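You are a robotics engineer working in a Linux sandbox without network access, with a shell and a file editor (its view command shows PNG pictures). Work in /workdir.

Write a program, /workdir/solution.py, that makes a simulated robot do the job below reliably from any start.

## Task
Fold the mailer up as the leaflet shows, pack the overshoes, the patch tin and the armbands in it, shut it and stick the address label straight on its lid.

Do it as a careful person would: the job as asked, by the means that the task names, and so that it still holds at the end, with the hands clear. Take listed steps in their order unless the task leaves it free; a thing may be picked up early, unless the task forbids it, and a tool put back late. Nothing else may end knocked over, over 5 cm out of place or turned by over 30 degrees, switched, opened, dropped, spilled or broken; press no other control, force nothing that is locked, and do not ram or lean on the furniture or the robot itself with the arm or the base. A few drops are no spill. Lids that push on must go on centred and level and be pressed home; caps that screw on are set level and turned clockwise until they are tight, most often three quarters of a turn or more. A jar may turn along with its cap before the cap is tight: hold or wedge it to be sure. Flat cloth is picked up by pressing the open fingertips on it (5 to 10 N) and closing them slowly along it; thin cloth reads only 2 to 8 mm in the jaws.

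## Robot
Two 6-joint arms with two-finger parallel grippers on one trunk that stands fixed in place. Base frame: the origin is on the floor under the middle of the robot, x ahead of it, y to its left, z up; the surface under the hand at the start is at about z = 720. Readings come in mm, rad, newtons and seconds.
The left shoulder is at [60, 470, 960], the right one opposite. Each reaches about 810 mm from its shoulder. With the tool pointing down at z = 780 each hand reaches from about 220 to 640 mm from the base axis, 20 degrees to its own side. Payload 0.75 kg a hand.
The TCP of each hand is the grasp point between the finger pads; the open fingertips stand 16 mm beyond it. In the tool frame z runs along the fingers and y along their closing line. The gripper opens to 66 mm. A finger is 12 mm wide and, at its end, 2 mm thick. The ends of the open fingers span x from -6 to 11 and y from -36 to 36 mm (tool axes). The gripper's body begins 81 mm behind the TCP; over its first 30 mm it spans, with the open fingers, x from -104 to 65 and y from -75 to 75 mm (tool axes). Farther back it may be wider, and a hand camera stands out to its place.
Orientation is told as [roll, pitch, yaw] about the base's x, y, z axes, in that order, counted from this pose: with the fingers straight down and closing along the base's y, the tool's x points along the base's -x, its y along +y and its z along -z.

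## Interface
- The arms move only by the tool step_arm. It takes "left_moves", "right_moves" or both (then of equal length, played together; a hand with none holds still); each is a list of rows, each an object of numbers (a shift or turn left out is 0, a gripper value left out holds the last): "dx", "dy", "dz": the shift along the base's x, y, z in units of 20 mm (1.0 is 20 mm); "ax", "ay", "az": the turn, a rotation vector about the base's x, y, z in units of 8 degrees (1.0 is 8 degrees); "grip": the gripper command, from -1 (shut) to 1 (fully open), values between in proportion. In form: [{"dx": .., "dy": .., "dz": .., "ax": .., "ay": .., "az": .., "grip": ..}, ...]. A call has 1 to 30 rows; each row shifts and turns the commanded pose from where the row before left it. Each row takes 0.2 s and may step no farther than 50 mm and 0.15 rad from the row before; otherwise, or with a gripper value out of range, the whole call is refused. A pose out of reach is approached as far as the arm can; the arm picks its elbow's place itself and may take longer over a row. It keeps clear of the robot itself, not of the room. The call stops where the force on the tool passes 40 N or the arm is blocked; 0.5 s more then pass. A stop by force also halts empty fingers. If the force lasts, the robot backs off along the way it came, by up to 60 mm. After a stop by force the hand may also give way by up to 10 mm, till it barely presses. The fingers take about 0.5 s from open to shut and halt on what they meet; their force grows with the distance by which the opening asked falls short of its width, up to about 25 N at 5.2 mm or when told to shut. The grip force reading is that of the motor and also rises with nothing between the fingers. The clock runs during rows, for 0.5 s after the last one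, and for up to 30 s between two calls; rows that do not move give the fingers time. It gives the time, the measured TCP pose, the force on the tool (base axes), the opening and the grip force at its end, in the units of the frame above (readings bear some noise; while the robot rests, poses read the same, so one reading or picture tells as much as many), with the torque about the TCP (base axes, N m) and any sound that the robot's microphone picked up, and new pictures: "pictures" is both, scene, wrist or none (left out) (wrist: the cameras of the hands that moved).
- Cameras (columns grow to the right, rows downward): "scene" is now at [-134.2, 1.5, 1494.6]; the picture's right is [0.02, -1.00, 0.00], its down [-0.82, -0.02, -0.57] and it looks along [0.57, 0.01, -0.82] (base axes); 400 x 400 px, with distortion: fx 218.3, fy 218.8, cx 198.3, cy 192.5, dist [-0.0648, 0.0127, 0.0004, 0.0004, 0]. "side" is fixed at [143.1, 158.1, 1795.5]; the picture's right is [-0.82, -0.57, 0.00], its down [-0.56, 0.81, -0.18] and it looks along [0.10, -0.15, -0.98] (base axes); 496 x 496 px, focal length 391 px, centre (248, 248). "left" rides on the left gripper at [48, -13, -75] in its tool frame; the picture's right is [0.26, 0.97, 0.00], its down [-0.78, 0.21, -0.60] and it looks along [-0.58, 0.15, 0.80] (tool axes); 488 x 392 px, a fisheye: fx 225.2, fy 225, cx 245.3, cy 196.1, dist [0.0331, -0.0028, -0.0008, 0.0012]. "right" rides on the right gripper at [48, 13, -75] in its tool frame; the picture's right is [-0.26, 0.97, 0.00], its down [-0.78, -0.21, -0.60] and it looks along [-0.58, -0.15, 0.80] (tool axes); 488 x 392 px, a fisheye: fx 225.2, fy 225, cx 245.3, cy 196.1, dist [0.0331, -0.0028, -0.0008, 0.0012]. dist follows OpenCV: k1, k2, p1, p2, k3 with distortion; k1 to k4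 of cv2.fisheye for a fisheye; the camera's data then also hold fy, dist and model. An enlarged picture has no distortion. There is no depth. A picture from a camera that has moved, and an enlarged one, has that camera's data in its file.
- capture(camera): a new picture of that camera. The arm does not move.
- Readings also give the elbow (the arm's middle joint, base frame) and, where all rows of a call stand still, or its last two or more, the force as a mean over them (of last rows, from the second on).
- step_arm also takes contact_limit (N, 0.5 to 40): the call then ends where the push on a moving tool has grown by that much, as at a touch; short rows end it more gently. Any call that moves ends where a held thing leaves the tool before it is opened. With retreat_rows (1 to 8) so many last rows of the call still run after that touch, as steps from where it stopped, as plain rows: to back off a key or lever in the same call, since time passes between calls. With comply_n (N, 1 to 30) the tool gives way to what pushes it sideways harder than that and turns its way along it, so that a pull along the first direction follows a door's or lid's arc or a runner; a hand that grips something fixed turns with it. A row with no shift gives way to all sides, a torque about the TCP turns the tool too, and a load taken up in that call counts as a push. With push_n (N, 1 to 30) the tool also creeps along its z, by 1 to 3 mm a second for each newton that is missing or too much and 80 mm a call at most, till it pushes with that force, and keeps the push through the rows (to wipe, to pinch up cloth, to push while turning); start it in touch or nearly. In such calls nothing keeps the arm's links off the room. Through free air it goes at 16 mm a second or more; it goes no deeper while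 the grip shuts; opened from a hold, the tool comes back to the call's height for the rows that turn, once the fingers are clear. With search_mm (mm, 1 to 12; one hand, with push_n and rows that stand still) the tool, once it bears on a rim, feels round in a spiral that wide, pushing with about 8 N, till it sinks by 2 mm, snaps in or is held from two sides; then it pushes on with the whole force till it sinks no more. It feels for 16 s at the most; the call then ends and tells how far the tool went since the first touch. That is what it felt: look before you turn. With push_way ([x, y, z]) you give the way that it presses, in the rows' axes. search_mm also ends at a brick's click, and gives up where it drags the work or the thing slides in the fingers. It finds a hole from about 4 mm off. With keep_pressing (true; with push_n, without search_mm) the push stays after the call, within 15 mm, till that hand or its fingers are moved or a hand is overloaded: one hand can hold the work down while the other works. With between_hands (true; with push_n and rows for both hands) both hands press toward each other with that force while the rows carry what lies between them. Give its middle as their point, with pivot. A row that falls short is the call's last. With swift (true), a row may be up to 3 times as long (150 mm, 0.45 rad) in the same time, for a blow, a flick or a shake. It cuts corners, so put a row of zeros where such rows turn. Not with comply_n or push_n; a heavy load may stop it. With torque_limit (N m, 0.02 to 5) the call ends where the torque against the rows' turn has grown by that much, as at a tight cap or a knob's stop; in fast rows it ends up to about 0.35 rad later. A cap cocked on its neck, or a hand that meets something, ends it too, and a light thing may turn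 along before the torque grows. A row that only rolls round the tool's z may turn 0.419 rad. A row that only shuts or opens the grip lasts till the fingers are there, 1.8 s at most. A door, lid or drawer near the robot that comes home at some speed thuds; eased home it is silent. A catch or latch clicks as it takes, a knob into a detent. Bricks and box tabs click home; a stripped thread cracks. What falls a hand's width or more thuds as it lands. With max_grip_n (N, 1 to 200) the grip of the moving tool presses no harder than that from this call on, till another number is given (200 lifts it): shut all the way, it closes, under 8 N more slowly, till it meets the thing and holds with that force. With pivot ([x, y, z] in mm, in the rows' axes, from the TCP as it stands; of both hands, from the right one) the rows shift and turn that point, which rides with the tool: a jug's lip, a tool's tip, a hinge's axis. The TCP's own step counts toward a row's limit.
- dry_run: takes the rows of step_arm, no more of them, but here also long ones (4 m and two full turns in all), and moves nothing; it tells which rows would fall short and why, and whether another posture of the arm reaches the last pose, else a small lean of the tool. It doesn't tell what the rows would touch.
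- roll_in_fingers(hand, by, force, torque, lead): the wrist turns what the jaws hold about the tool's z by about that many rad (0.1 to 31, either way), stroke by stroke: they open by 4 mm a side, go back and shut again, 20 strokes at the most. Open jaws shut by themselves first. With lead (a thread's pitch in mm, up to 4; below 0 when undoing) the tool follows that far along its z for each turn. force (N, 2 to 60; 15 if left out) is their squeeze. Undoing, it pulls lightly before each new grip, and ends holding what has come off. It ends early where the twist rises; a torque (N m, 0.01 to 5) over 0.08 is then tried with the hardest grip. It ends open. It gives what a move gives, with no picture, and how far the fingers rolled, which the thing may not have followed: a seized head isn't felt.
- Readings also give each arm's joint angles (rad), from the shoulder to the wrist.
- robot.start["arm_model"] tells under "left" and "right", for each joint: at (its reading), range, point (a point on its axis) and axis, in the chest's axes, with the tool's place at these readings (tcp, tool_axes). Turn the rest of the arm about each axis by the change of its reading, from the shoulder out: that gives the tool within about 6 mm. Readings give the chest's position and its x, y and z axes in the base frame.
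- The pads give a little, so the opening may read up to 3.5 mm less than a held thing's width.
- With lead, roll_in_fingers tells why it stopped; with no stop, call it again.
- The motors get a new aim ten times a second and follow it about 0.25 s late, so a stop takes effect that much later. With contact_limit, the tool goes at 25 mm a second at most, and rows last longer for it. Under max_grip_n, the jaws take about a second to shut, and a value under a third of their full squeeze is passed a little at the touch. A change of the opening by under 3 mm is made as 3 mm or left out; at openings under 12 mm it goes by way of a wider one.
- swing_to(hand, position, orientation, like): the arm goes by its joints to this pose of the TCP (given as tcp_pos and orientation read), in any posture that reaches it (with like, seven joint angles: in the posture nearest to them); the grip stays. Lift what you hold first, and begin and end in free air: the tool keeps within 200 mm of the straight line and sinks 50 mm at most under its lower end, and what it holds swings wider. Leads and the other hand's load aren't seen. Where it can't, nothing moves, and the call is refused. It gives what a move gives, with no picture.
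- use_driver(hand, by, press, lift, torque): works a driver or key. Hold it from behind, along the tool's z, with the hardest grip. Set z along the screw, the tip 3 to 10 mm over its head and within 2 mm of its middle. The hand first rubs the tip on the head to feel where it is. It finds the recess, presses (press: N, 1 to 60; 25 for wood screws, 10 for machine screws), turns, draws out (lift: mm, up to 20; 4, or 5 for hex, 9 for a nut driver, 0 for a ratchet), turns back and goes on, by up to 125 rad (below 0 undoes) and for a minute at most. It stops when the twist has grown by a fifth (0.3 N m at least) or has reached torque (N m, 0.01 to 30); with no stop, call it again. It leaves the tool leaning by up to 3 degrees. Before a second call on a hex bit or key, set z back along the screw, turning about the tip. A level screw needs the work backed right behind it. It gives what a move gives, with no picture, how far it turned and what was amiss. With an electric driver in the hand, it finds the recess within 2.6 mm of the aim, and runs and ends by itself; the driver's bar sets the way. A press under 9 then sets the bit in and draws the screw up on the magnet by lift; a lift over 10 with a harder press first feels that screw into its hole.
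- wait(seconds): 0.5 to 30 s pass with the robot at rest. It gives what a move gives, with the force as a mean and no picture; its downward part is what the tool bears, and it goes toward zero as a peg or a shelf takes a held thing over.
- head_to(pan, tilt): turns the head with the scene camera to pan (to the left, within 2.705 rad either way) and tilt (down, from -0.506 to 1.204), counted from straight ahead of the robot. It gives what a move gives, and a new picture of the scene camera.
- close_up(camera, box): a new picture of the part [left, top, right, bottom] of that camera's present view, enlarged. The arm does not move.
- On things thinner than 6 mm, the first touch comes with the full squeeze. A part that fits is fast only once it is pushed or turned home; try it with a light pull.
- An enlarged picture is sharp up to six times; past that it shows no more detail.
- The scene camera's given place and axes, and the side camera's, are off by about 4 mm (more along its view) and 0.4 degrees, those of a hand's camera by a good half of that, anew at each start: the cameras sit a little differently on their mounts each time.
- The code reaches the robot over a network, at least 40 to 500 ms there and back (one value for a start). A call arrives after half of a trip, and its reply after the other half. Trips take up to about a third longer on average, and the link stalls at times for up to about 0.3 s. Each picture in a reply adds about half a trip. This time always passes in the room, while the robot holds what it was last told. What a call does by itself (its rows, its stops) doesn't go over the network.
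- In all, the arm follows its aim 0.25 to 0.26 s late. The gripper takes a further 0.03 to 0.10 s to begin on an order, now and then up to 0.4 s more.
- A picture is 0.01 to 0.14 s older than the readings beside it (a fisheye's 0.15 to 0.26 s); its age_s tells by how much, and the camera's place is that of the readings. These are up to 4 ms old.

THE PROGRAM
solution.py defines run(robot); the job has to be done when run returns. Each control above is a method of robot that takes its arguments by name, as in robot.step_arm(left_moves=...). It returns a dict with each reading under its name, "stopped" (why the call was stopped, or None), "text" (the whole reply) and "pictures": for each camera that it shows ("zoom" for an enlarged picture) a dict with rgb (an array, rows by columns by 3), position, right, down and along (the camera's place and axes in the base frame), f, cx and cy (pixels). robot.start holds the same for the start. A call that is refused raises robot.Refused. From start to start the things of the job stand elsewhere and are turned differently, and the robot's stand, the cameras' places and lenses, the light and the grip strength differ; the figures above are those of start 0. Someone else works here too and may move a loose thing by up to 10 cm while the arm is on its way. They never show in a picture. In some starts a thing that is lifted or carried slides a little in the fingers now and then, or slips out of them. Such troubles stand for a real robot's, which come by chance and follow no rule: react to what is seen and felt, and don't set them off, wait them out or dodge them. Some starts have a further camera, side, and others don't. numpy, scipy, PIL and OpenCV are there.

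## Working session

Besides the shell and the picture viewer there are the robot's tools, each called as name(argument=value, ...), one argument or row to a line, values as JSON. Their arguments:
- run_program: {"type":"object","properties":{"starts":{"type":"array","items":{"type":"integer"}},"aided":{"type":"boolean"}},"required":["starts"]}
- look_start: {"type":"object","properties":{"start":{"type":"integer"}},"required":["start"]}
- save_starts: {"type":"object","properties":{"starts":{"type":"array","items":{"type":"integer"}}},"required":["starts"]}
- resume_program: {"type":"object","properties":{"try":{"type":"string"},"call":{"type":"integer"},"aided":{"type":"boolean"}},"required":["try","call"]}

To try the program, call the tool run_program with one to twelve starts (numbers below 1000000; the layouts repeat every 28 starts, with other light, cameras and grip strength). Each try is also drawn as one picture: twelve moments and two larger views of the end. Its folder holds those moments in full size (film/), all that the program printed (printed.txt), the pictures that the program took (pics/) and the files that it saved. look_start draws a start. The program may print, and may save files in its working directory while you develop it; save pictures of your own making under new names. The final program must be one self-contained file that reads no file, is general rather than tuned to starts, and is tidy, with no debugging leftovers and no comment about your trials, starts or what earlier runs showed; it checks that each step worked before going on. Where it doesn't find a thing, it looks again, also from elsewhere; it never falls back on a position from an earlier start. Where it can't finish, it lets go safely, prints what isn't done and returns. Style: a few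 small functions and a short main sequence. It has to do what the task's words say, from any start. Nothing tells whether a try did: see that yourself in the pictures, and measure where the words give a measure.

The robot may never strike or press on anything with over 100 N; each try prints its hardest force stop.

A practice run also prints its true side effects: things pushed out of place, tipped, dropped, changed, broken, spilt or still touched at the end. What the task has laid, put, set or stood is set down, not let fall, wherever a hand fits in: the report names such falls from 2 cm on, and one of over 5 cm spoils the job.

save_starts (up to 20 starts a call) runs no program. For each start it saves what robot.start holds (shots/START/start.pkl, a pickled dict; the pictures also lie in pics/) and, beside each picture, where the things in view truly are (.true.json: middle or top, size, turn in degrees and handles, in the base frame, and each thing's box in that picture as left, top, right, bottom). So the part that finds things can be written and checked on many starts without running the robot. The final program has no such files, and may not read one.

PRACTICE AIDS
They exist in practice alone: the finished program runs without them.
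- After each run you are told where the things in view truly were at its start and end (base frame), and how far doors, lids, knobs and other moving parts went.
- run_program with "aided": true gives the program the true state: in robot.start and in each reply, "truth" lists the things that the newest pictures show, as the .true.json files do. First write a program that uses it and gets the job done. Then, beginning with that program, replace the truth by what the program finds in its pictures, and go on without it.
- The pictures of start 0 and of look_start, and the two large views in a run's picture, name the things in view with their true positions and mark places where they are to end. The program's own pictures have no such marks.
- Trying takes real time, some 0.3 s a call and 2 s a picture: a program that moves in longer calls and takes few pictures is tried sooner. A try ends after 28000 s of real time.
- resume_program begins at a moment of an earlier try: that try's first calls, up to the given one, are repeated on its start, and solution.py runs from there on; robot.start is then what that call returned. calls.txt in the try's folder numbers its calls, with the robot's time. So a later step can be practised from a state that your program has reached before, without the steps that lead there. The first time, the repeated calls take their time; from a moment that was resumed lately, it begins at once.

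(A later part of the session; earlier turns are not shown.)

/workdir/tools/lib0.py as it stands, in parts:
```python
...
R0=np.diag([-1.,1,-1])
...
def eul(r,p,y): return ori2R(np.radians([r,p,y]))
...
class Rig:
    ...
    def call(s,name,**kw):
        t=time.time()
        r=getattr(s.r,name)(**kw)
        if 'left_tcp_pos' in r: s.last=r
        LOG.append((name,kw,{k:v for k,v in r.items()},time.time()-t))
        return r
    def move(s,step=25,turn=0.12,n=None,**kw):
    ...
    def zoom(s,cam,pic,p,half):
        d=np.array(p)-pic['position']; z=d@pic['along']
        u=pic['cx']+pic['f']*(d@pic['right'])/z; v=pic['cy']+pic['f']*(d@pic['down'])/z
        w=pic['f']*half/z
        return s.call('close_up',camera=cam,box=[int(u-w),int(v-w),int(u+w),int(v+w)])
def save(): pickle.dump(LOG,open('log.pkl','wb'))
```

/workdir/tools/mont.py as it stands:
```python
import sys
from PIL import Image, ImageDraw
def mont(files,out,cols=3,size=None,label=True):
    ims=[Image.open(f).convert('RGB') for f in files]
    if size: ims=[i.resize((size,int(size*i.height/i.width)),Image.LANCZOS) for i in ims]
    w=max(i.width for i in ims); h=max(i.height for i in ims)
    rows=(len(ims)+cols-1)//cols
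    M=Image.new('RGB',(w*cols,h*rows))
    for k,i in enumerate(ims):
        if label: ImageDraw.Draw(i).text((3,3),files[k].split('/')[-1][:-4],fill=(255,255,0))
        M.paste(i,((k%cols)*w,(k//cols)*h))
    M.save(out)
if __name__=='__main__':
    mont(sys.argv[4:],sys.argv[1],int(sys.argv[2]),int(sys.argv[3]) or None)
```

```bash
cd /workdir; grep goal runs/004_start0/printed.txt; ls runs/004_start0 ; ls; P=runs/004_start0/pics; python3 tools/mont.py /tmp/a.png 5 400 $(ls $P/*zoom.png | awk 'NR%3==1') $(ls $P/*zoom.png | awk 'NR%3==2') $(ls $P/*zoom.png | awk 'NR%3==0') $(ls $P/*right.png | tail -5)
```

```text
left goal [ 350.  450. 1050.] err [ 4.7 -2.9 -2. ] rot err [-0.2  0.5  0.1] F [13.4, -2.3, 4.2]
right goal [ 250.  100. 1150.] err [ 3.1 -2.3  4.7] rot err [ 0.2 -0.1 -1. ] F [-1.3, -2.9, 4.2]
right goal [ 250.  100. 1150.] err [ 2.6 -1.6  5.1] rot err [ 0.7 -0.  -1. ] F [-0.1, -1.0, 3.9]
right goal [ 250.  100. 1150.] err [ 0.9 -0.1 -4.6] rot err [-2.1  0.3 -1. ] F [-5.5, -11.0, -4.0]
right goal [ 250.  100. 1150.] err [ 0.9  0.1 -4.1] rot err [-2.2  0.2 -1. ] F [-2.1, -3.3, -1.0]
right goal [ 250.  100. 1150.] err [-1.  -0.3 -0.9] rot err [-0.5  0.7  1.2] F [-7.4, -12.4, -2.2]
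right goal [ 300. -100.  900.] err [-3.7 -3.7  6.5] rot err [ 0.6 -0.4  0.5] F [-9.0, -13.0, -1.9]
right goal [ 400. -200.  950.] err [ -2.3  -2.5 -11.5] rot err [-0.7  1.5  0.1] F [-1.8, -1.0, -9.0]
right goal [ 300. -100.  900.] err [-0.3 -2.   9.9] rot err [ 0.9 -0.3  0. ] F [1.8, 2.9, 5.8]
right goal [ 400. -200.  950.] err [ -2.5  -3.2 -12.5] rot err [-0.7  1.5  0.1] F [-1.4, -1.0, -9.1]
right goal [ 300. -100.  900.] err [-0.2 -2.7  8.1] rot err [ 0.9 -0.3  0. ] F [2.6, 3.5, 4.9]
right goal [ 400. -200.  950.] err [-0.5 -3.3 -9.5] rot err [-0.7  1.5  0.1] F [-2.3, -0.8, -8.5]
calls.txt
film
film.png
log.pkl
pics
printed.txt
solution.py
pics
runs
shots
solution.py
start0
tools
```

View /tmp/a.png

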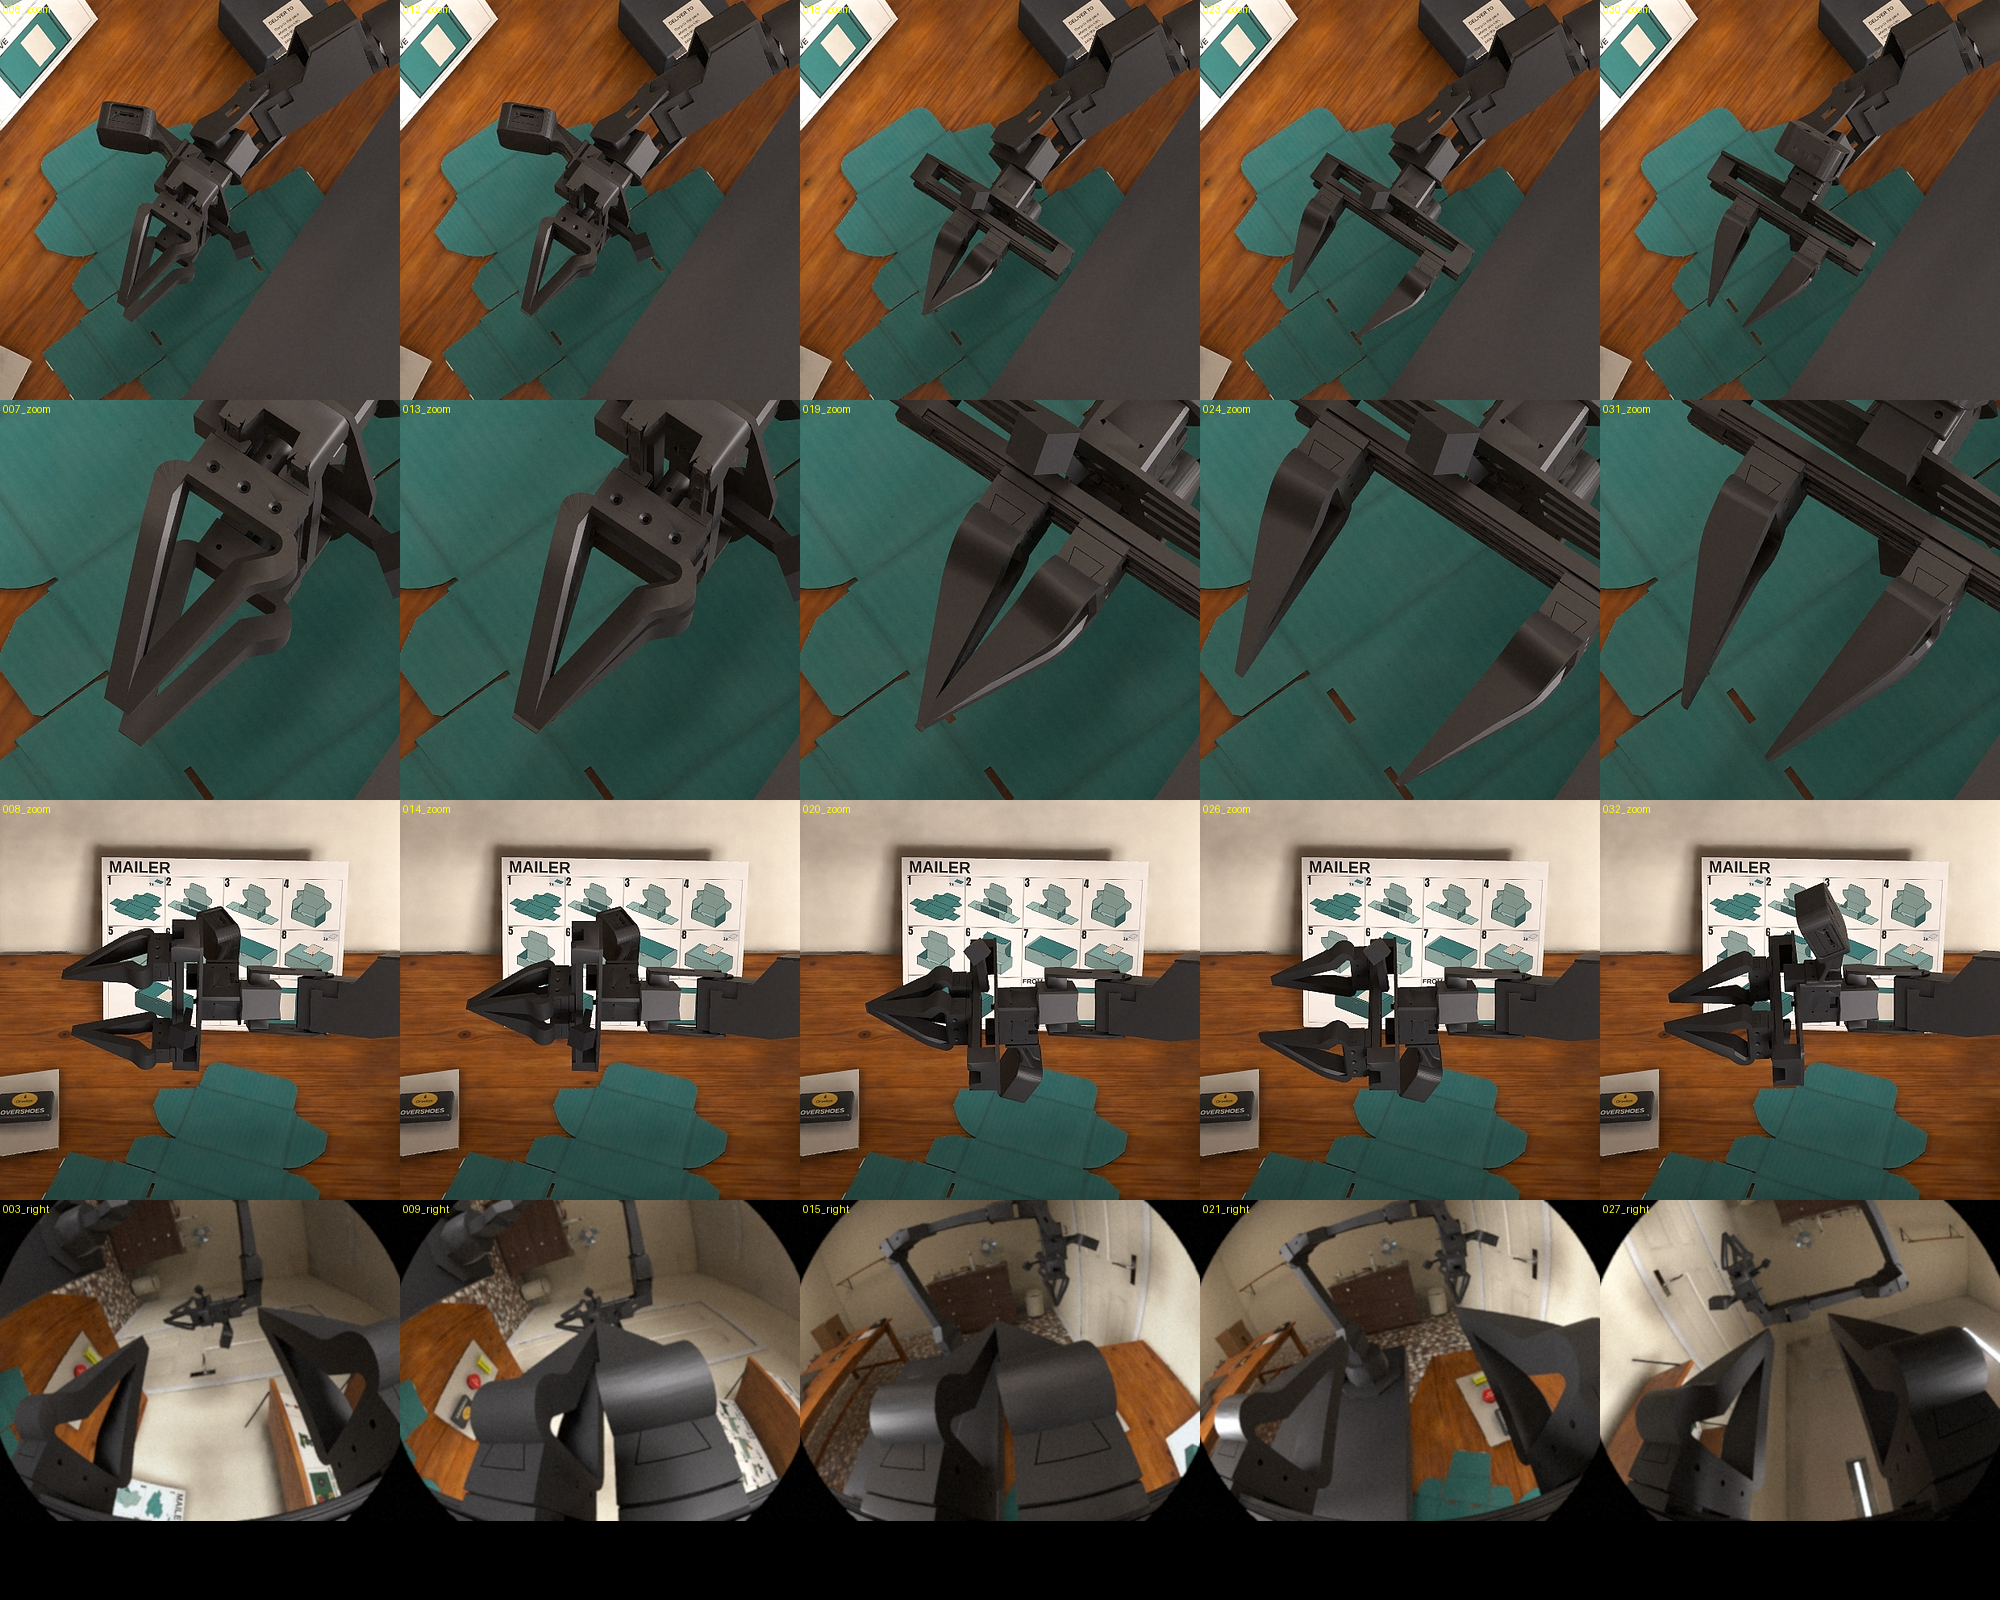

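```bash
cd /workdir; cat tools/lib0.py - > solution.py <<'E'
def tool(az,tilt,spin=0):
    # fingers point down, leaning by tilt toward azimuth az; spin about the tool z
    return Rot.from_euler('z',az,degrees=True).as_matrix()@Rot.from_euler('y',-tilt,degrees=True).as_matrix()@R0@Rot.from_euler('z',spin,degrees=True).as_matrix()
def run(robot):
    g=Rig(robot)
    try:
        T={t['name']:t for t in robot.start['truth']} if isinstance(robot.start['truth'],list) else robot.start['truth']
        print(T)
        c=np.array(T['mailer']['centre'])
        side=robot.start['pictures']['side']
        HL,HR=([300,560,1050],eul(0,0,0)),([300,-480,1050],eul(0,0,0))
        g.move(left=HL,right=HR)
        sc=g.call('head_to',pan=0.1,tilt=1.0)['pictures']['scene']
        for dx in(-50,80,210):
            for dy in(-150,0,150):
                g.zoom('side',side,c+[dx,dy,0],112)
        g.zoom('scene',sc,c+[70,0,0],290)
        for h,s,H in(('right',1,HR),('left',-1,HL)):
            for d,R in[((50,-150,180),tool(0,0)),((50,-150,100),tool(0,0)),((50,-100,100),tool(90*s,30)),((50,0,100),tool(90*s,45)),((50,0,100),tool(60*s,45)),((50,-100,100),tool(60*s,45,90)),((50,-100,100),tool(60*s,45,-90)),((50,-100,100),tool(60*s,45,0)),((50,-150,150),tool(90*s,0)),((50,-150,150),tool(-90*s,0))]:
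                g.move(**{h:(c+np.array(d)*[1,s,1],R,1)})
                g.call('wait',seconds=0.5)
                g.call('capture',camera=h)
            g.move(**{h:H})
    finally:
        save()
E
```

```text
(no output)
```

run_program(
  starts=[5],
  aided=true,
)

```text
start 5: the program ran to its end; ended at 100 s after 74 calls; force stops 0; side effects: none; picture: runs/005_start5/film.png
truly, at the start (base frame, mm): mailer middle [306.0, 122.0, 721.0], turned -89.0 degrees; overshoes middle [486.0, 478.0, 737.0], turned 6.0 degrees; mailer inside top [310.0, 122.0, 723.0], turned -89.0 degrees; patch tin middle [389.0, 452.0, 737.0], turned -78.0 degrees; armbands middle [311.0, 446.0, 737.0], turned -73.0 degrees; address label middle [408.0, -204.0, 795.0], turned -87.0 degrees; mailer right outer wall middle [307.0, -3.0, 721.0], turned to -0.0 degrees (shut 90.0, open 0.0); mailer right front ear middle [223.0, 7.0, 721.0], turned to -0.0 degrees (shut 90.0, open 0.0); mailer right wall top middle [308.0, -38.0, 721.0], turned to 0.0 degrees (shut 90.0, open 0.0); mailer front wall middle [220.0, 120.0, 721.0], turned to 0.0 degrees (shut 90.0, open 0.0); mailer right back ear middle [391.0, 9.0, 721.0], turned to 0.0 degrees (shut 90.0, open 0.0); mailer right inner wall middle [308.0, -72.0, 721.0], turned to 0.0 degrees (shut 90.0, open 0.0); mailer back wall middle [391.0, 123.0, 721.0], turned to -0.0 degrees (shut 90.0, open 0.0); mailer right lid wing middle [477.0, 19.0, 721.0], turned to 0.0 degrees (shut 90.0, open 0.0); mailer lid middle [475.0, 124.0, 721.0], turned to -0.0 degrees (shut 90.0, open 0.0); mailer left front ear middle [220.0, 234.0, 721.0], turned to -0.0 degrees (shut 90.0, open 0.0)
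truly, at the end (base frame, mm): mailer middle [306.0, 122.0, 721.0], turned -89.0 degrees; overshoes middle [486.0, 478.0, 737.0], turned 6.0 degrees; mailer inside top [310.0, 122.0, 723.0], turned -89.0 degrees; patch tin middle [389.0, 452.0, 737.0], turned -78.0 degrees; armbands middle [311.0, 446.0, 737.0], turned -73.0 degrees; address label middle [408.0, -204.0, 795.0], turned -87.0 degrees; small order board middle [403.0, 460.0, 724.0], turned -78.0 degrees; label feeder middle [451.0, -202.0, 757.0], turned -87.0 degrees; mailer left inner wall middle [303.0, 316.0, 721.0], turned to 0.0 degrees (shut 90.0, open 0.0); mailer left wall top middle [303.0, 281.0, 721.0], turned to 0.0 degrees (shut 90.0, open 0.0); mailer left outer wall middle [304.0, 247.0, 721.0], turned to -0.0 degrees (shut 90.0, open 0.0); mailer left back ear middle [388.0, 237.0, 721.0], turned to 0.0 degrees (shut 90.0, open 0.0); mailer left front ear middle [220.0, 234.0, 721.0], turned to -0.0 degrees (shut 90.0, open 0.0); mailer right inner wall middle [308.0, -72.0, 721.0], turned to 0.0 degrees (shut 90.0, open 0.0); mailer left lid wing middle [474.0, 229.0, 721.0], turned to 0.0 degrees (shut 90.0, open 0.0)
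truly, parts that move: mailer right outer wall turns from 90 (shut) to 0 (open) degrees: -0 at the start, -0 to -0 on the way, -0 at the end; mailer right front ear turns from 90 (shut) to 0 (open) degrees: -0 at the start, -0 to -0 on the way, -0 at the end; mailer right wall top turns from 90 (shut) to 0 (open) degrees: 0 at the start, 0 to 0 on the way, 0 at the end; mailer front wall turns from 90 (shut) to 0 (open) degrees: 0 at the start, 0 to 0 on the way, 0 at the end; mailer right back ear turns from 90 (shut) to 0 (open) degrees: 0 at the start, 0 to 0 on the way, 0 at the end; mailer right inner wall turns from 90 (shut) to 0 (open) degrees: 0 at the start, 0 to 0 on the way, 0 at the end; mailer back wall turns from 90 (shut) to 0 (open) degrees: -0 at the start, -0 to -0 on the way, -0 at the end; mailer right lid wing turns from 90 (shut) to 0 (open) degrees: 0 at the start, 0 to 0 on the way, 0 at the end
ft front ear', 'centre': [220.0, 234.0, 721.0], 'handles': [[223.0, 252.0, 721.0]], 'moves': 'turns', 'axis': [1.0, 0.01, 0.0], 'pivot': [218.0, 210.0, 721.0], 'now': -0.0, 'shut_open': [90.0, 0.0]}}
left goal [ 300.  560. 1050.] err [-2.6 -2.8 -2.3] rot err [-0.5  0.7 -0.1] F [-9.9, -5.3, -5.0]
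right goal [ 300. -480. 1050.] err [0.9 3.  5.7] rot err [1.3 0.9 0.1] F [1.3, -0.1, -7.0]
right goal [356. -28. 901.] err [-1.9 -1.4  7.4] rot err [ 0.7 -0.2  0.1] F [-10.6, -15.3, -2.0]
right goal [356. -28. 821.] err [ 0.4  1.1 11.6] rot err [ 0.9 -0.4  0. ] F [2.4, 1.8, 5.1]
right goal [356.  22. 821.] err [-3.9 -1.6  1.7] rot err [-0.7  2.2  0.5] F [-8.1, -9.0, 0.3]
right goal [356. 122. 821.] err [-2.4 -3.4  3.7] rot err [-1.   1.7  1. ] F [-8.4, -13.7, 5.5]
right goal [356. 122. 821.] err [ -2.6  -5.2 -21.5] rot err [-1.8  2.5  1.1] F [10.5, 18.4, -7.8]
right goal [356.  22. 821.] err [ -4.   -0.7 -13.1] rot err [-1.6  0.3 -0.1] F [8.6, 13.1, -8.9]
right goal [356.  22. 821.] err [ -2.5  -5.5 -12.8] rot err [-3.3  2.9  0. ] F [-2.5, -1.4, -5.9]
right goal [356.  22. 821.] err [-3.7 -1.6 -9.3] rot err [-0.8  2.2  0.9] F [7.0, 6.7, -9.1]
right goal [356. -28. 871.] err [-2.3  5.1  2.8] rot err [ 4.   3.  -2.2] F [-11.3, -15.5, -1.2]
right goal [356. -28. 871.] err [-2.1  3.5 -9.1] rot err [  4.7  -4.5 148.1] F [9.1, 12.7, -0.7]
right goal [ 300. -480. 1050.] err [ 14.7  98.8 -34.3] rot err [ 10.6   1.3 129.5] F [11.8, 5.3, 2.2]
left goal [356. 272. 901.] err [-3.   3.3 -0.3] rot err [ 0.2  0.5 -0. ] F [-8.7, 7.5, 0.7]
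left goal [356. 272. 821.] err [ 1.6 -0.3  4. ] rot err [-0.2 -0.2 -0. ] F [3.4, -1.2, 5.7]
left goal [356. 222. 821.] err [-3.8  1.2 -1.4] rot err [0.2 0.5 0.1] F [-10.4, 3.5, 3.5]
left goal [356. 122. 821.] err [-0.3  4.  -2.9] rot err [0.5 0.7 0. ] F [-8.1, 6.7, 5.7]
left goal [356. 122. 821.] err [ -1.4   2.2 -13.7] rot err [ 0.8  1.1 -0.4] F [8.1, -6.1, -10.5]
left goal [356. 222. 821.] err [ -1.1 -66.3 -11.4] rot err [-19.8  39.1  43.5] F [7.8, -9.0, -9.7]
left goal [356. 222. 821.] err [ -2.9 -64.2 -12.1] rot err [-19.6  37.5  44.7] F [3.5, -1.4, -10.6]
left goal [356. 222. 821.] err [ -1.6 -66.4  -8.4] rot err [-20.9  38.3  43.6] F [3.6, -1.3, -4.9]
left goal [356. 272. 871.] err [ -0.6 -66.9  -1. ] rot err [-0.4  1.2 61.6] F [-10.7, 10.0, -0.4]
left goal [356. 272. 871.] err [ -0.6 -67.3  -0.4] rot err [ 1.6 -0.  42.3] F [-11.6, 9.6, -0.3]
left goal [ 300.  560. 1050.] err [  2.9 -70.6  -6.9] rot err [ 0.2  1.2 43. ] F [1.3, -1.7, -7.9]
```

```bash
cd /workdir; python3 - <<'E'
import pickle
L=pickle.load(open('runs/005_start5/log.pkl','rb'))
import numpy as np
for i,(n,kw,r,t) in enumerate(L):
    extra=[l for l in r['text'].split('\n') if not l.startswith(('left_','right_','time','chest','head'))]
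    if n=='step_arm': print(i,n,len(list(kw.values())[0]),r['time_s'],round(t,1),extra, r['right_joint angles'] if 'right_moves' in kw else r['left_joint angles'])
print(sum(l[3] for l in L), [ (l[0],round(l[3],1)) for l in L[:20]])
print(L[5][2].keys(), L[12][2].keys(),L[14][2].keys())
E
```

```text
0 step_arm 22 5.0 1.5 ["left joints allow a turn about the tool's z of: [2.618, -3.316]", "right joints allow a turn about the tool's z of: [2.967, -2.967]"] [-0.047, -0.379, 0.0, 1.967, 0.021, 1.571, -0.049]
12 step_arm 20 12.4 1.4 ["right joints allow a turn about the tool's z of: [1.92, -4.014]"] [0.981, 0.663, 0.0, 1.08, 0.003, 1.386, 0.977]
15 step_arm 4 15.1 0.5 ["right joints allow a turn about the tool's z of: [2.094, -4.014]"] [0.981, 0.754, 0.0, 1.178, 0.003, 1.192, 0.977]
18 step_arm 14 19.7 1.3 ["right joints allow a turn about the tool's z of: [4.014, -1.92]"] [0.92, 0.693, 0.0, 1.424, 0.531, 0.698, -1.005]
21 step_arm 4 22.4 0.5 ["right joints allow a turn about the tool's z of: [4.189, -1.92]"] [0.983, 0.897, 0.0, 1.129, 0.803, 0.613, -1.15]
24 step_arm 5 25.2 0.6 ["right joints allow a turn about the tool's z of: [2.967, -3.142]"] [1.11, 0.873, 0.0, 1.26, -0.044, 0.274, 0.091]
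27 step_arm 14 29.9 1.1 ["right joints allow a turn about the tool's z of: [4.538, -6.283]"] [1.035, 0.628, 0.0, 1.742, 0.077, 0.012, 1.478]
30 step_arm 27 37.3 2.0 ["right joints allow a turn about the tool's z of: [5.061, -1.222]"] [1.018, 0.621, 0.0, 1.721, -2.824, -0.094, 1.239]
33 step_arm 14 42.2 1.2 ["right joints allow a turn about the tool's z of: [1.222, -5.411]"] [1.016, 0.62, 0.0, 1.738, -2.124, -0.061, 2.11]
36 step_arm 8 45.9 0.8 ['right hand out of reach, approached as far as the arm can: row 8 (row 8: joint 4 at its end (1 is at the shoulder); short by 4.0 mm and 0.07 rad)', "right joints allow a turn about the tool's z of: [0.524, -5.585]"] [0.958, 0.703, 0.0, 1.129, -3.056, -1.285, 2.545]
39 step_arm 27 48.8 0.6 ['right hand out of reach, approached as far as the arm can: row 5 (row 5: joint 4, 6 at its end (1 is at the shoulder); short by 0.0 mm and 0.07 rad)', "right joints allow a turn about the tool's z of: [0.0, -6.109]"] [0.958, 0.705, 0.0, 1.166, -3.06, -1.236, 3.058]
42 step_arm 20 54.0 1.4 ['right hand out of reach, approached as far as the arm can: row 17 (row 17: joint 4 at its end (1 is at the shoulder); short by 26.0 mm and 0.087 rad)', "right joints allow a turn about the tool's z of: [1.92, -4.189]"] [0.274, -0.201, 0.0, 1.948, -3.06, -1.518, 1.141]
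43 step_arm 14 57.4 1.2 ["left joints allow a turn about the tool's z of: [3.665, -2.443]"] [0.585, 0.117, 0.0, 1.979, 0.002, 1.054, 0.583]
46 step_arm 4 60.0 0.5 ["left joints allow a turn about the tool's z of: [3.665, -2.443]"] [0.586, 0.278, 0.0, 2.056, 0.002, 0.803, 0.585]
49 step_arm 14 64.7 1.0 ["left joints allow a turn about the tool's z of: [1.222, -4.887]"] [0.466, 0.295, 0.0, 2.183, 0.888, 0.613, -1.831]
52 step_arm 4 67.4 0.5 ["left joints allow a turn about the tool's z of: [0.873, -5.236]"] [0.6, 0.452, 0.0, 2.063, 1.396, 0.634, -2.157]
55 step_arm 5 70.4 0.6 ["left joints allow a turn about the tool's z of: [0.349, -5.585]"] [0.778, 0.403, 0.0, 2.225, 2.423, 0.302, -2.641]
58 step_arm 14 73.3 0.5 ['left hand out of reach, approached as far as the arm can: row 5 (row 5: joint 6 at its end (1 is at the shoulder); short by 4.0 mm and 0.052 rad)', "left joints allow a turn about the tool's z of: [0.0, -6.109]"] [0.7, 0.358, 0.0, 2.297, 2.279, 0.342, -3.063]
61 step_arm 27 80.5 1.9 ["left joints allow a turn about the tool's z of: [2.967, -3.142]"] [0.719, 0.349, 0.0, 2.313, 2.412, 0.319, -0.038]
64 step_arm 14 85.2 1.1 ["left joints allow a turn about the tool's z of: [1.396, -4.538]"] [0.707, 0.347, 0.0, 2.313, 2.365, 0.353, -1.571]
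67 step_arm 8 88.8 0.8 ["left joints allow a turn about the tool's z of: [3.142, -2.793]"] [0.721, 0.291, 0.0, 1.843, 0.023, 1.007, 0.213]
70 step_arm 27 95.6 1.6 ['left hand out of reach, approached as far as the arm can: row 25 (row 25: joint 6 at its end (1 is at the shoulder); short by 1.0 mm and 0.087 rad)', "left joints allow a turn about the tool's z of: [6.109, 0.0]"] [0.738, 0.304, 0.0, 1.822, -0.016, 1.037, 3.056]
73 step_arm 14 100.2 1.3 ["left joints allow a turn about the tool's z of: [3.665, -2.269]"] [-0.082, -0.365, 0.0, 1.998, 0.003, 1.531, 0.668]
44.87371587753296 [('step_arm', 1.5), ('head_to', 0.6), ('close_up', 0.3), ('close_up', 0.3), ('close_up', 0.3), ('close_up', 0.3), ('close_up', 0.2), ('close_up', 0.3), ('close_up', 0.3), ('close_up', 0.2), ('close_up', 0.3), ('close_up', 0.3), ('step_arm', 1.4), ('wait', 0.4), ('capture', 0.5), ('step_arm', 0.5), ('wait', 0.3), ('capture', 0.5), ('step_arm', 1.3), ('wait', 0.5)]
dict_keys(['stopped', 'text', '4.59 times; it has an f, cx and cy of its own', 'truth', 'pictures']) dict_keys(['stopped', 'text', 'time_s', 'left_tcp_pos', 'left_orientation', 'left_force', 'left_ft_torque', 'left_opening', 'left_finger_force', 'left_joint angles', 'left_elbow', 'right_tcp_pos', 'right_orientation', 'right_force', 'right_ft_torque', 'right_opening', 'right_finger_force', 'right_joint angles', 'right_elbow', "right joints allow a turn about the tool's z of", 'chest position', 'chest axes', 'head pan, tilt', 'truth', 'pictures']) dict_keys(['stopped', 'text', 'taken', 'truth', 'pictures'])
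```

```bash
cd /workdir; cat > tools/vis0.py <<'E'
import numpy as np, cv2, pickle
def project(pic,P):
    P=np.asarray(P,float); d=P-pic['position']
    x,y,z=d@pic['right'],d@pic['down'],d@pic['along']
    k=pic.get('dist'); m=pic.get('model')
    if m=='fisheye':
        r=np.hypot(x,y)+1e-9; t=np.arctan2(r,z)
        s=t*(1+k[0]*t**2+k[1]*t**4+k[2]*t**6+k[3]*t**8)/r
        a,b=x*s,y*s
    else:
        a,b=x/z,y/z
        if m=='radial':
            r2=a*a+b*b; s=1+k[0]*r2+k[1]*r2**2+k[4]*r2**3
            a,b=a*s+2*k[2]*a*b+k[3]*(r2+2*a*a),b*s+k[2]*(r2+2*b*b)+2*k[3]*a*b
    return np.stack([pic['cx']+pic['f']*a,pic['cy']+pic.get('fy',pic['f'])*b],-1)
def ortho(pic,c,yaw,urange,vrange,res,z):
    u,v=np.meshgrid(np.arange(*urange,res),np.arange(vrange[1],vrange[0],-res))
    a=np.radians(yaw)
    P=np.stack([c[0]+u*np.cos(a)-v*np.sin(a),c[1]+u*np.sin(a)+v*np.cos(a),0*u+z],-1)
    q=project(pic,P).astype(np.float32)
    h,w=pic['rgb'].shape[:2]
    ok=(q[...,0]>1)&(q[...,0]<w-2)&(q[...,1]>1)&(q[...,1]<h-2)
    return cv2.remap(pic['rgb'],q[...,0],q[...,1],cv2.INTER_CUBIC),ok
def load(run): return pickle.load(open(f'/workdir/runs/{run}/log.pkl','rb'))
def imsave(f,im): cv2.imwrite(f,np.ascontiguousarray(im[...,::-1]) if im.ndim==3 else im)
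E
python3 - <<'E'
import sys; sys.path.insert(0,'tools')
from vis0 import *
L=load('005_start5')
acc=0;n=0
for i in range(2,11):
    p=L[i][2]['pictures']['zoom']
    im,ok=ortho(p,(306,122),-89.3,(-240,240),(-135,295),0.3,722)
    acc=acc+im*ok[...,None].astype(float); n=n+ok[...,None]
print({k:v for k,v in p.items() if k!='rgb'})
im=(acc/np.maximum(n,1)); np.save('/tmp/ortho.npy',im.astype(np.uint8))
im=np.clip(im*1.5,0,255).astype(np.uint8)
for u in range(-240,240,20):
    x=int((u+240)/0.3); cv2.line(im,(x,0),(x,12),(255,255,255)); cv2.putText(im,str(u),(x-10,25),0,0.4,(255,255,255))
for v in range(-120,295,20):
    y=int((295-v)/0.3); cv2.line(im,(0,y),(12,y),(255,255,255)); cv2.putText(im,str(v),(14,y+4),0,0.4,(255,255,255))
imsave('/tmp/a.png',im)
E
```

```text
{'position': array([ 434.1,  115.9, 1779.9]), 'right': array([0.7047, 0.7095, 0.    ]), 'down': array([ 0.708 , -0.7033, -0.0641]), 'along': array([-0.0455,  0.0452, -0.9979]), 'f': 2335.6, 'cx': -121.7, 'cy': 215.9, 'age_s': 0.097}
```

View /tmp/a.png

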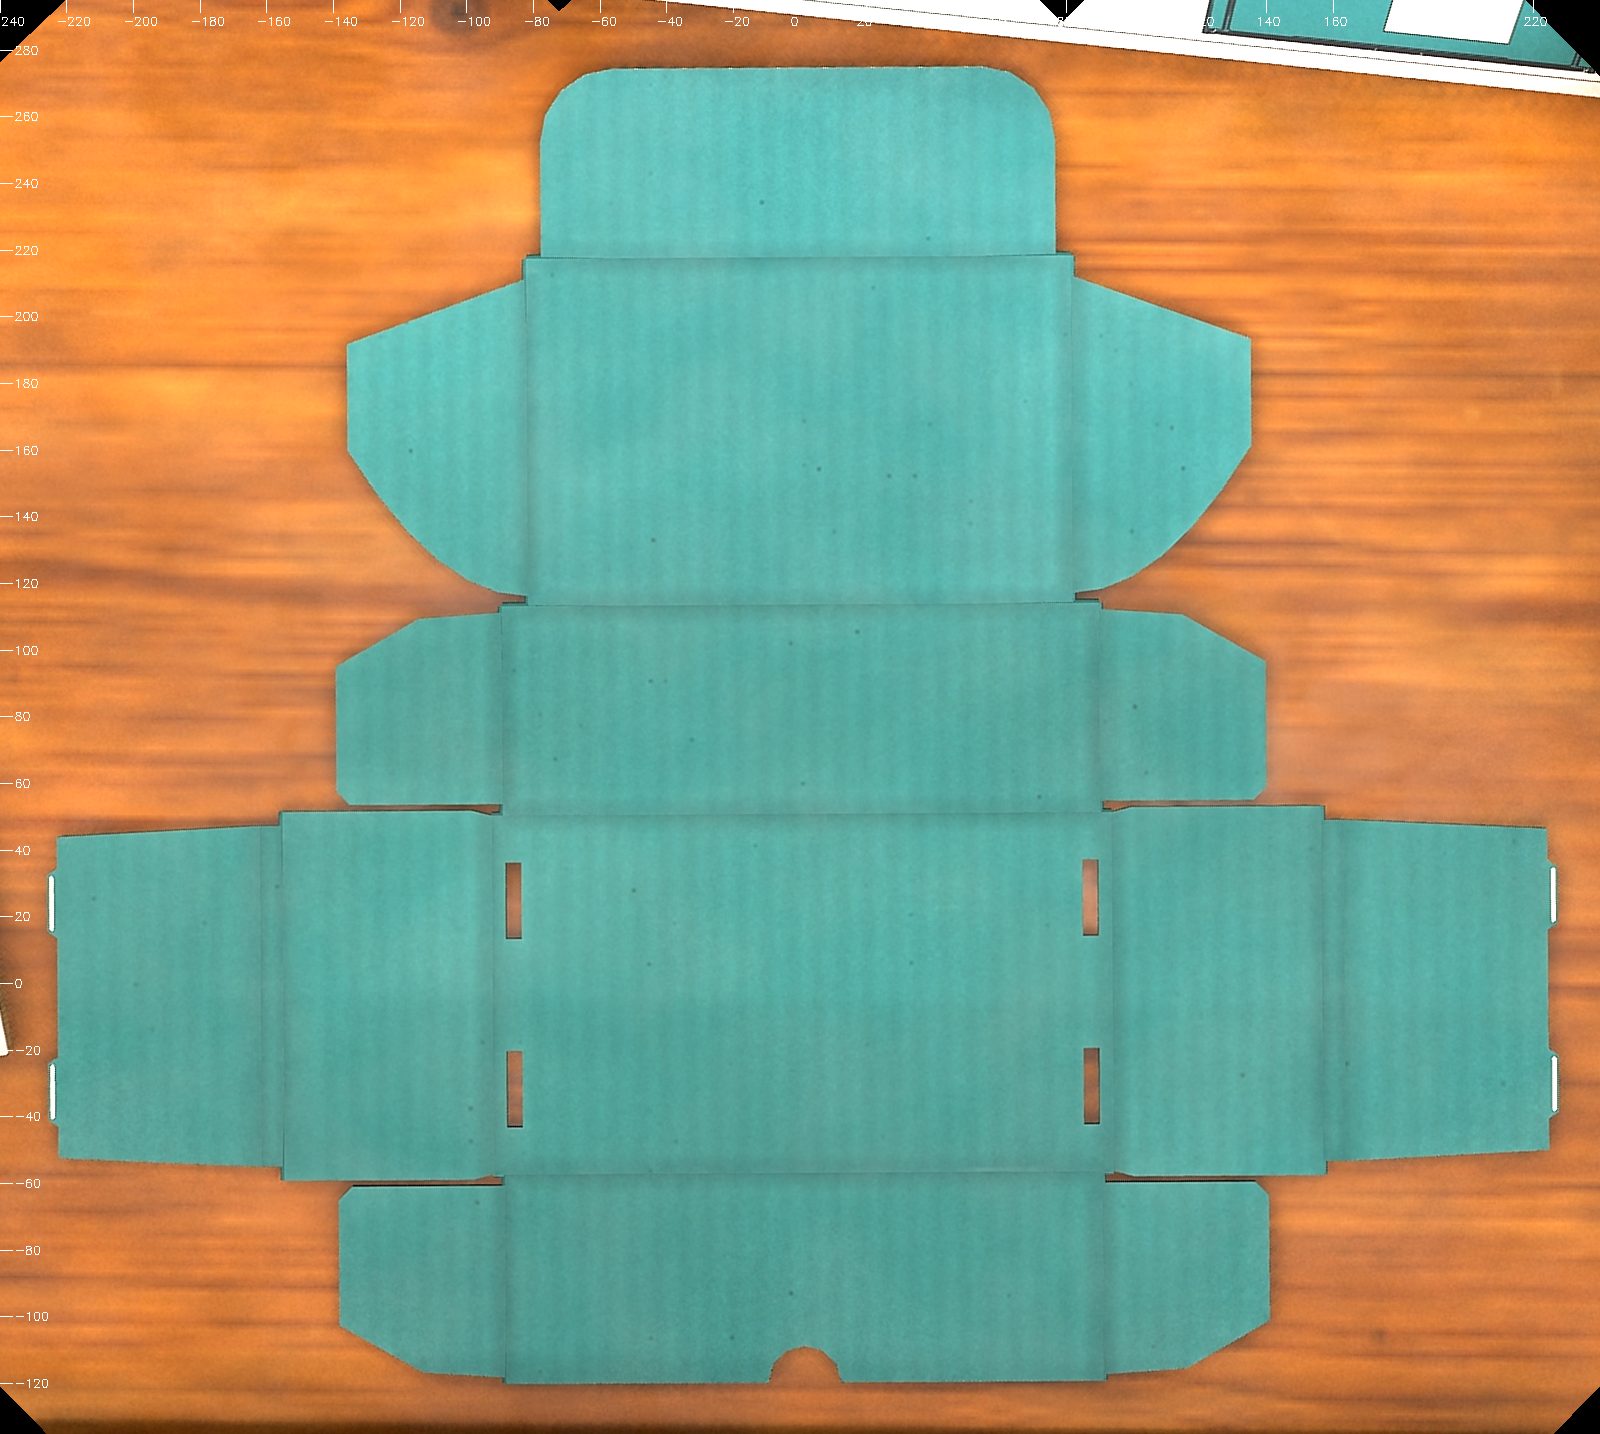

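```bash
cd /workdir; python3 - <<'E'
import sys; sys.path.insert(0,'tools')
from vis0 import *
im=np.load('/tmp/ortho.npy').astype(float)
t=(im[...,1]+im[...,2])/2-im[...,0]
m=(cv2.GaussianBlur(t,(0,0),1)>-12).astype(np.uint8); m[:60]=0; m[:110,1100:]=0; m[:,:30]=0; m[1400:]=0
cs,h=cv2.findContours(m,cv2.RETR_CCOMP,cv2.CHAIN_APPROX_NONE)
cs=sorted(cs,key=cv2.contourArea)[::-1]
a=np.radians(0.33); R=np.array([[np.cos(a),np.sin(a)],[-np.sin(a),np.cos(a)]])
f=lambda c:((c.reshape(-1,2)-[802.5,993])*[0.3,-0.3])@R.T
P=f(cv2.approxPolyDP(cs[0],1.5,True))
print(np.round(P[P[:,0]>-12],1).tolist()); print(np.round(P[P[:,0]<-12],1).tolist())
for c in cs[1:7]:
    q=f(c); print(q.min(0),q.max(0))
E
```

```text
[[64.1, 275.9], [55.8, 277.8], [-11.3, -116.6], [-9.5, -111.2], [-5.9, -107.4], [-2.6, -106.2], [1.3, -105.9], [5.2, -107.1], [9.1, -111.1], [11.2, -116.5], [48.4, -117.0], [90.1, -116.6], [91.9, -114.5], [114.7, -112.9], [139.4, -98.6], [139.3, -61.1], [135.7, -57.2], [91.6, -56.9], [90.7, -56.3], [91.3, -54.8], [94.3, -54.2], [98.8, -55.8], [151.9, -55.5], [156.7, -54.9], [156.8, -51.9], [157.7, -51.0], [217.4, -48.7], [223.4, -47.8], [223.7, -39.1], [226.4, -36.7], [226.5, -20.5], [223.6, -16.9], [223.5, 17.0], [226.2, 19.7], [226.5, 27.8], [226.3, 36.5], [223.6, 38.9], [223.0, 48.2], [157.3, 51.3], [156.8, 54.6], [155.9, 55.5], [98.9, 55.8], [94.4, 54.4], [91.4, 55.0], [90.5, 55.9], [91.7, 57.4], [135.2, 57.1], [139.4, 61.3], [139.0, 99.1], [114.8, 113.0], [91.7, 114.7], [88.7, 118.0], [83.6, 118.0], [83.0, 118.6], [83.9, 119.8], [90.5, 120.7], [99.0, 124.2], [107.7, 129.9], [118.3, 140.0], [127.0, 150.8], [135.5, 163.9], [135.4, 195.1], [134.5, 196.0], [83.0, 214.6], [82.7, 220.3], [81.2, 221.8], [77.9, 222.2], [77.0, 223.1], [76.9, 256.7], [75.5, 263.9], [71.6, 270.2]]
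[[-55.9, 277.8], [-63.7, 276.1], [-71.8, 270.1], [-75.7, 263.8], [-77.3, 256.6], [-77.5, 222.7], [-79.0, 221.9], [-81.1, 221.9], [-82.6, 220.4], [-82.9, 215.0], [-84.4, 213.8], [-135.5, 195.2], [-135.7, 164.0], [-128.3, 152.2], [-118.1, 139.6], [-108.3, 130.2], [-99.9, 124.5], [-90.4, 120.5], [-83.8, 119.6], [-83.2, 118.7], [-83.8, 118.1], [-89.5, 117.8], [-91.6, 114.8], [-115.0, 112.9], [-139.4, 98.6], [-139.3, 61.1], [-135.7, 57.2], [-91.6, 57.2], [-90.7, 56.0], [-93.1, 54.5], [-99.1, 55.8], [-156.1, 55.5], [-157.1, 52.2], [-158.3, 51.3], [-223.1, 48.1], [-223.4, 39.4], [-226.4, 36.4], [-226.2, 19.9], [-223.6, 17.5], [-223.4, -3.2], [-223.8, -17.6], [-226.2, -19.4], [-226.5, -22.1], [-226.3, -36.5], [-223.6, -39.2], [-223.0, -47.9], [-157.6, -51.0], [-156.8, -51.9], [-156.8, -54.6], [-155.6, -55.2], [-98.9, -55.5], [-94.4, -54.1], [-91.1, -55.0], [-90.8, -56.2], [-91.4, -56.8], [-135.2, -56.8], [-139.4, -61.0], [-139.3, -98.8], [-113.9, -113.0], [-92.3, -114.4], [-90.2, -116.5]]
[83.96955988 17.19257763] [88.82649986 39.7094831 ]
[-88.86451292 -39.40776021] [-84.25400411 -16.89258261]
[ 83.95681109 -39.20821476] [ 88.82411826 -16.99476005]
[-88.84139692  17.29129934] [-84.23779958  39.50820979]
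[ 234.94457766 -123.17422537] [ 238.26180159 -120.17254727]
```

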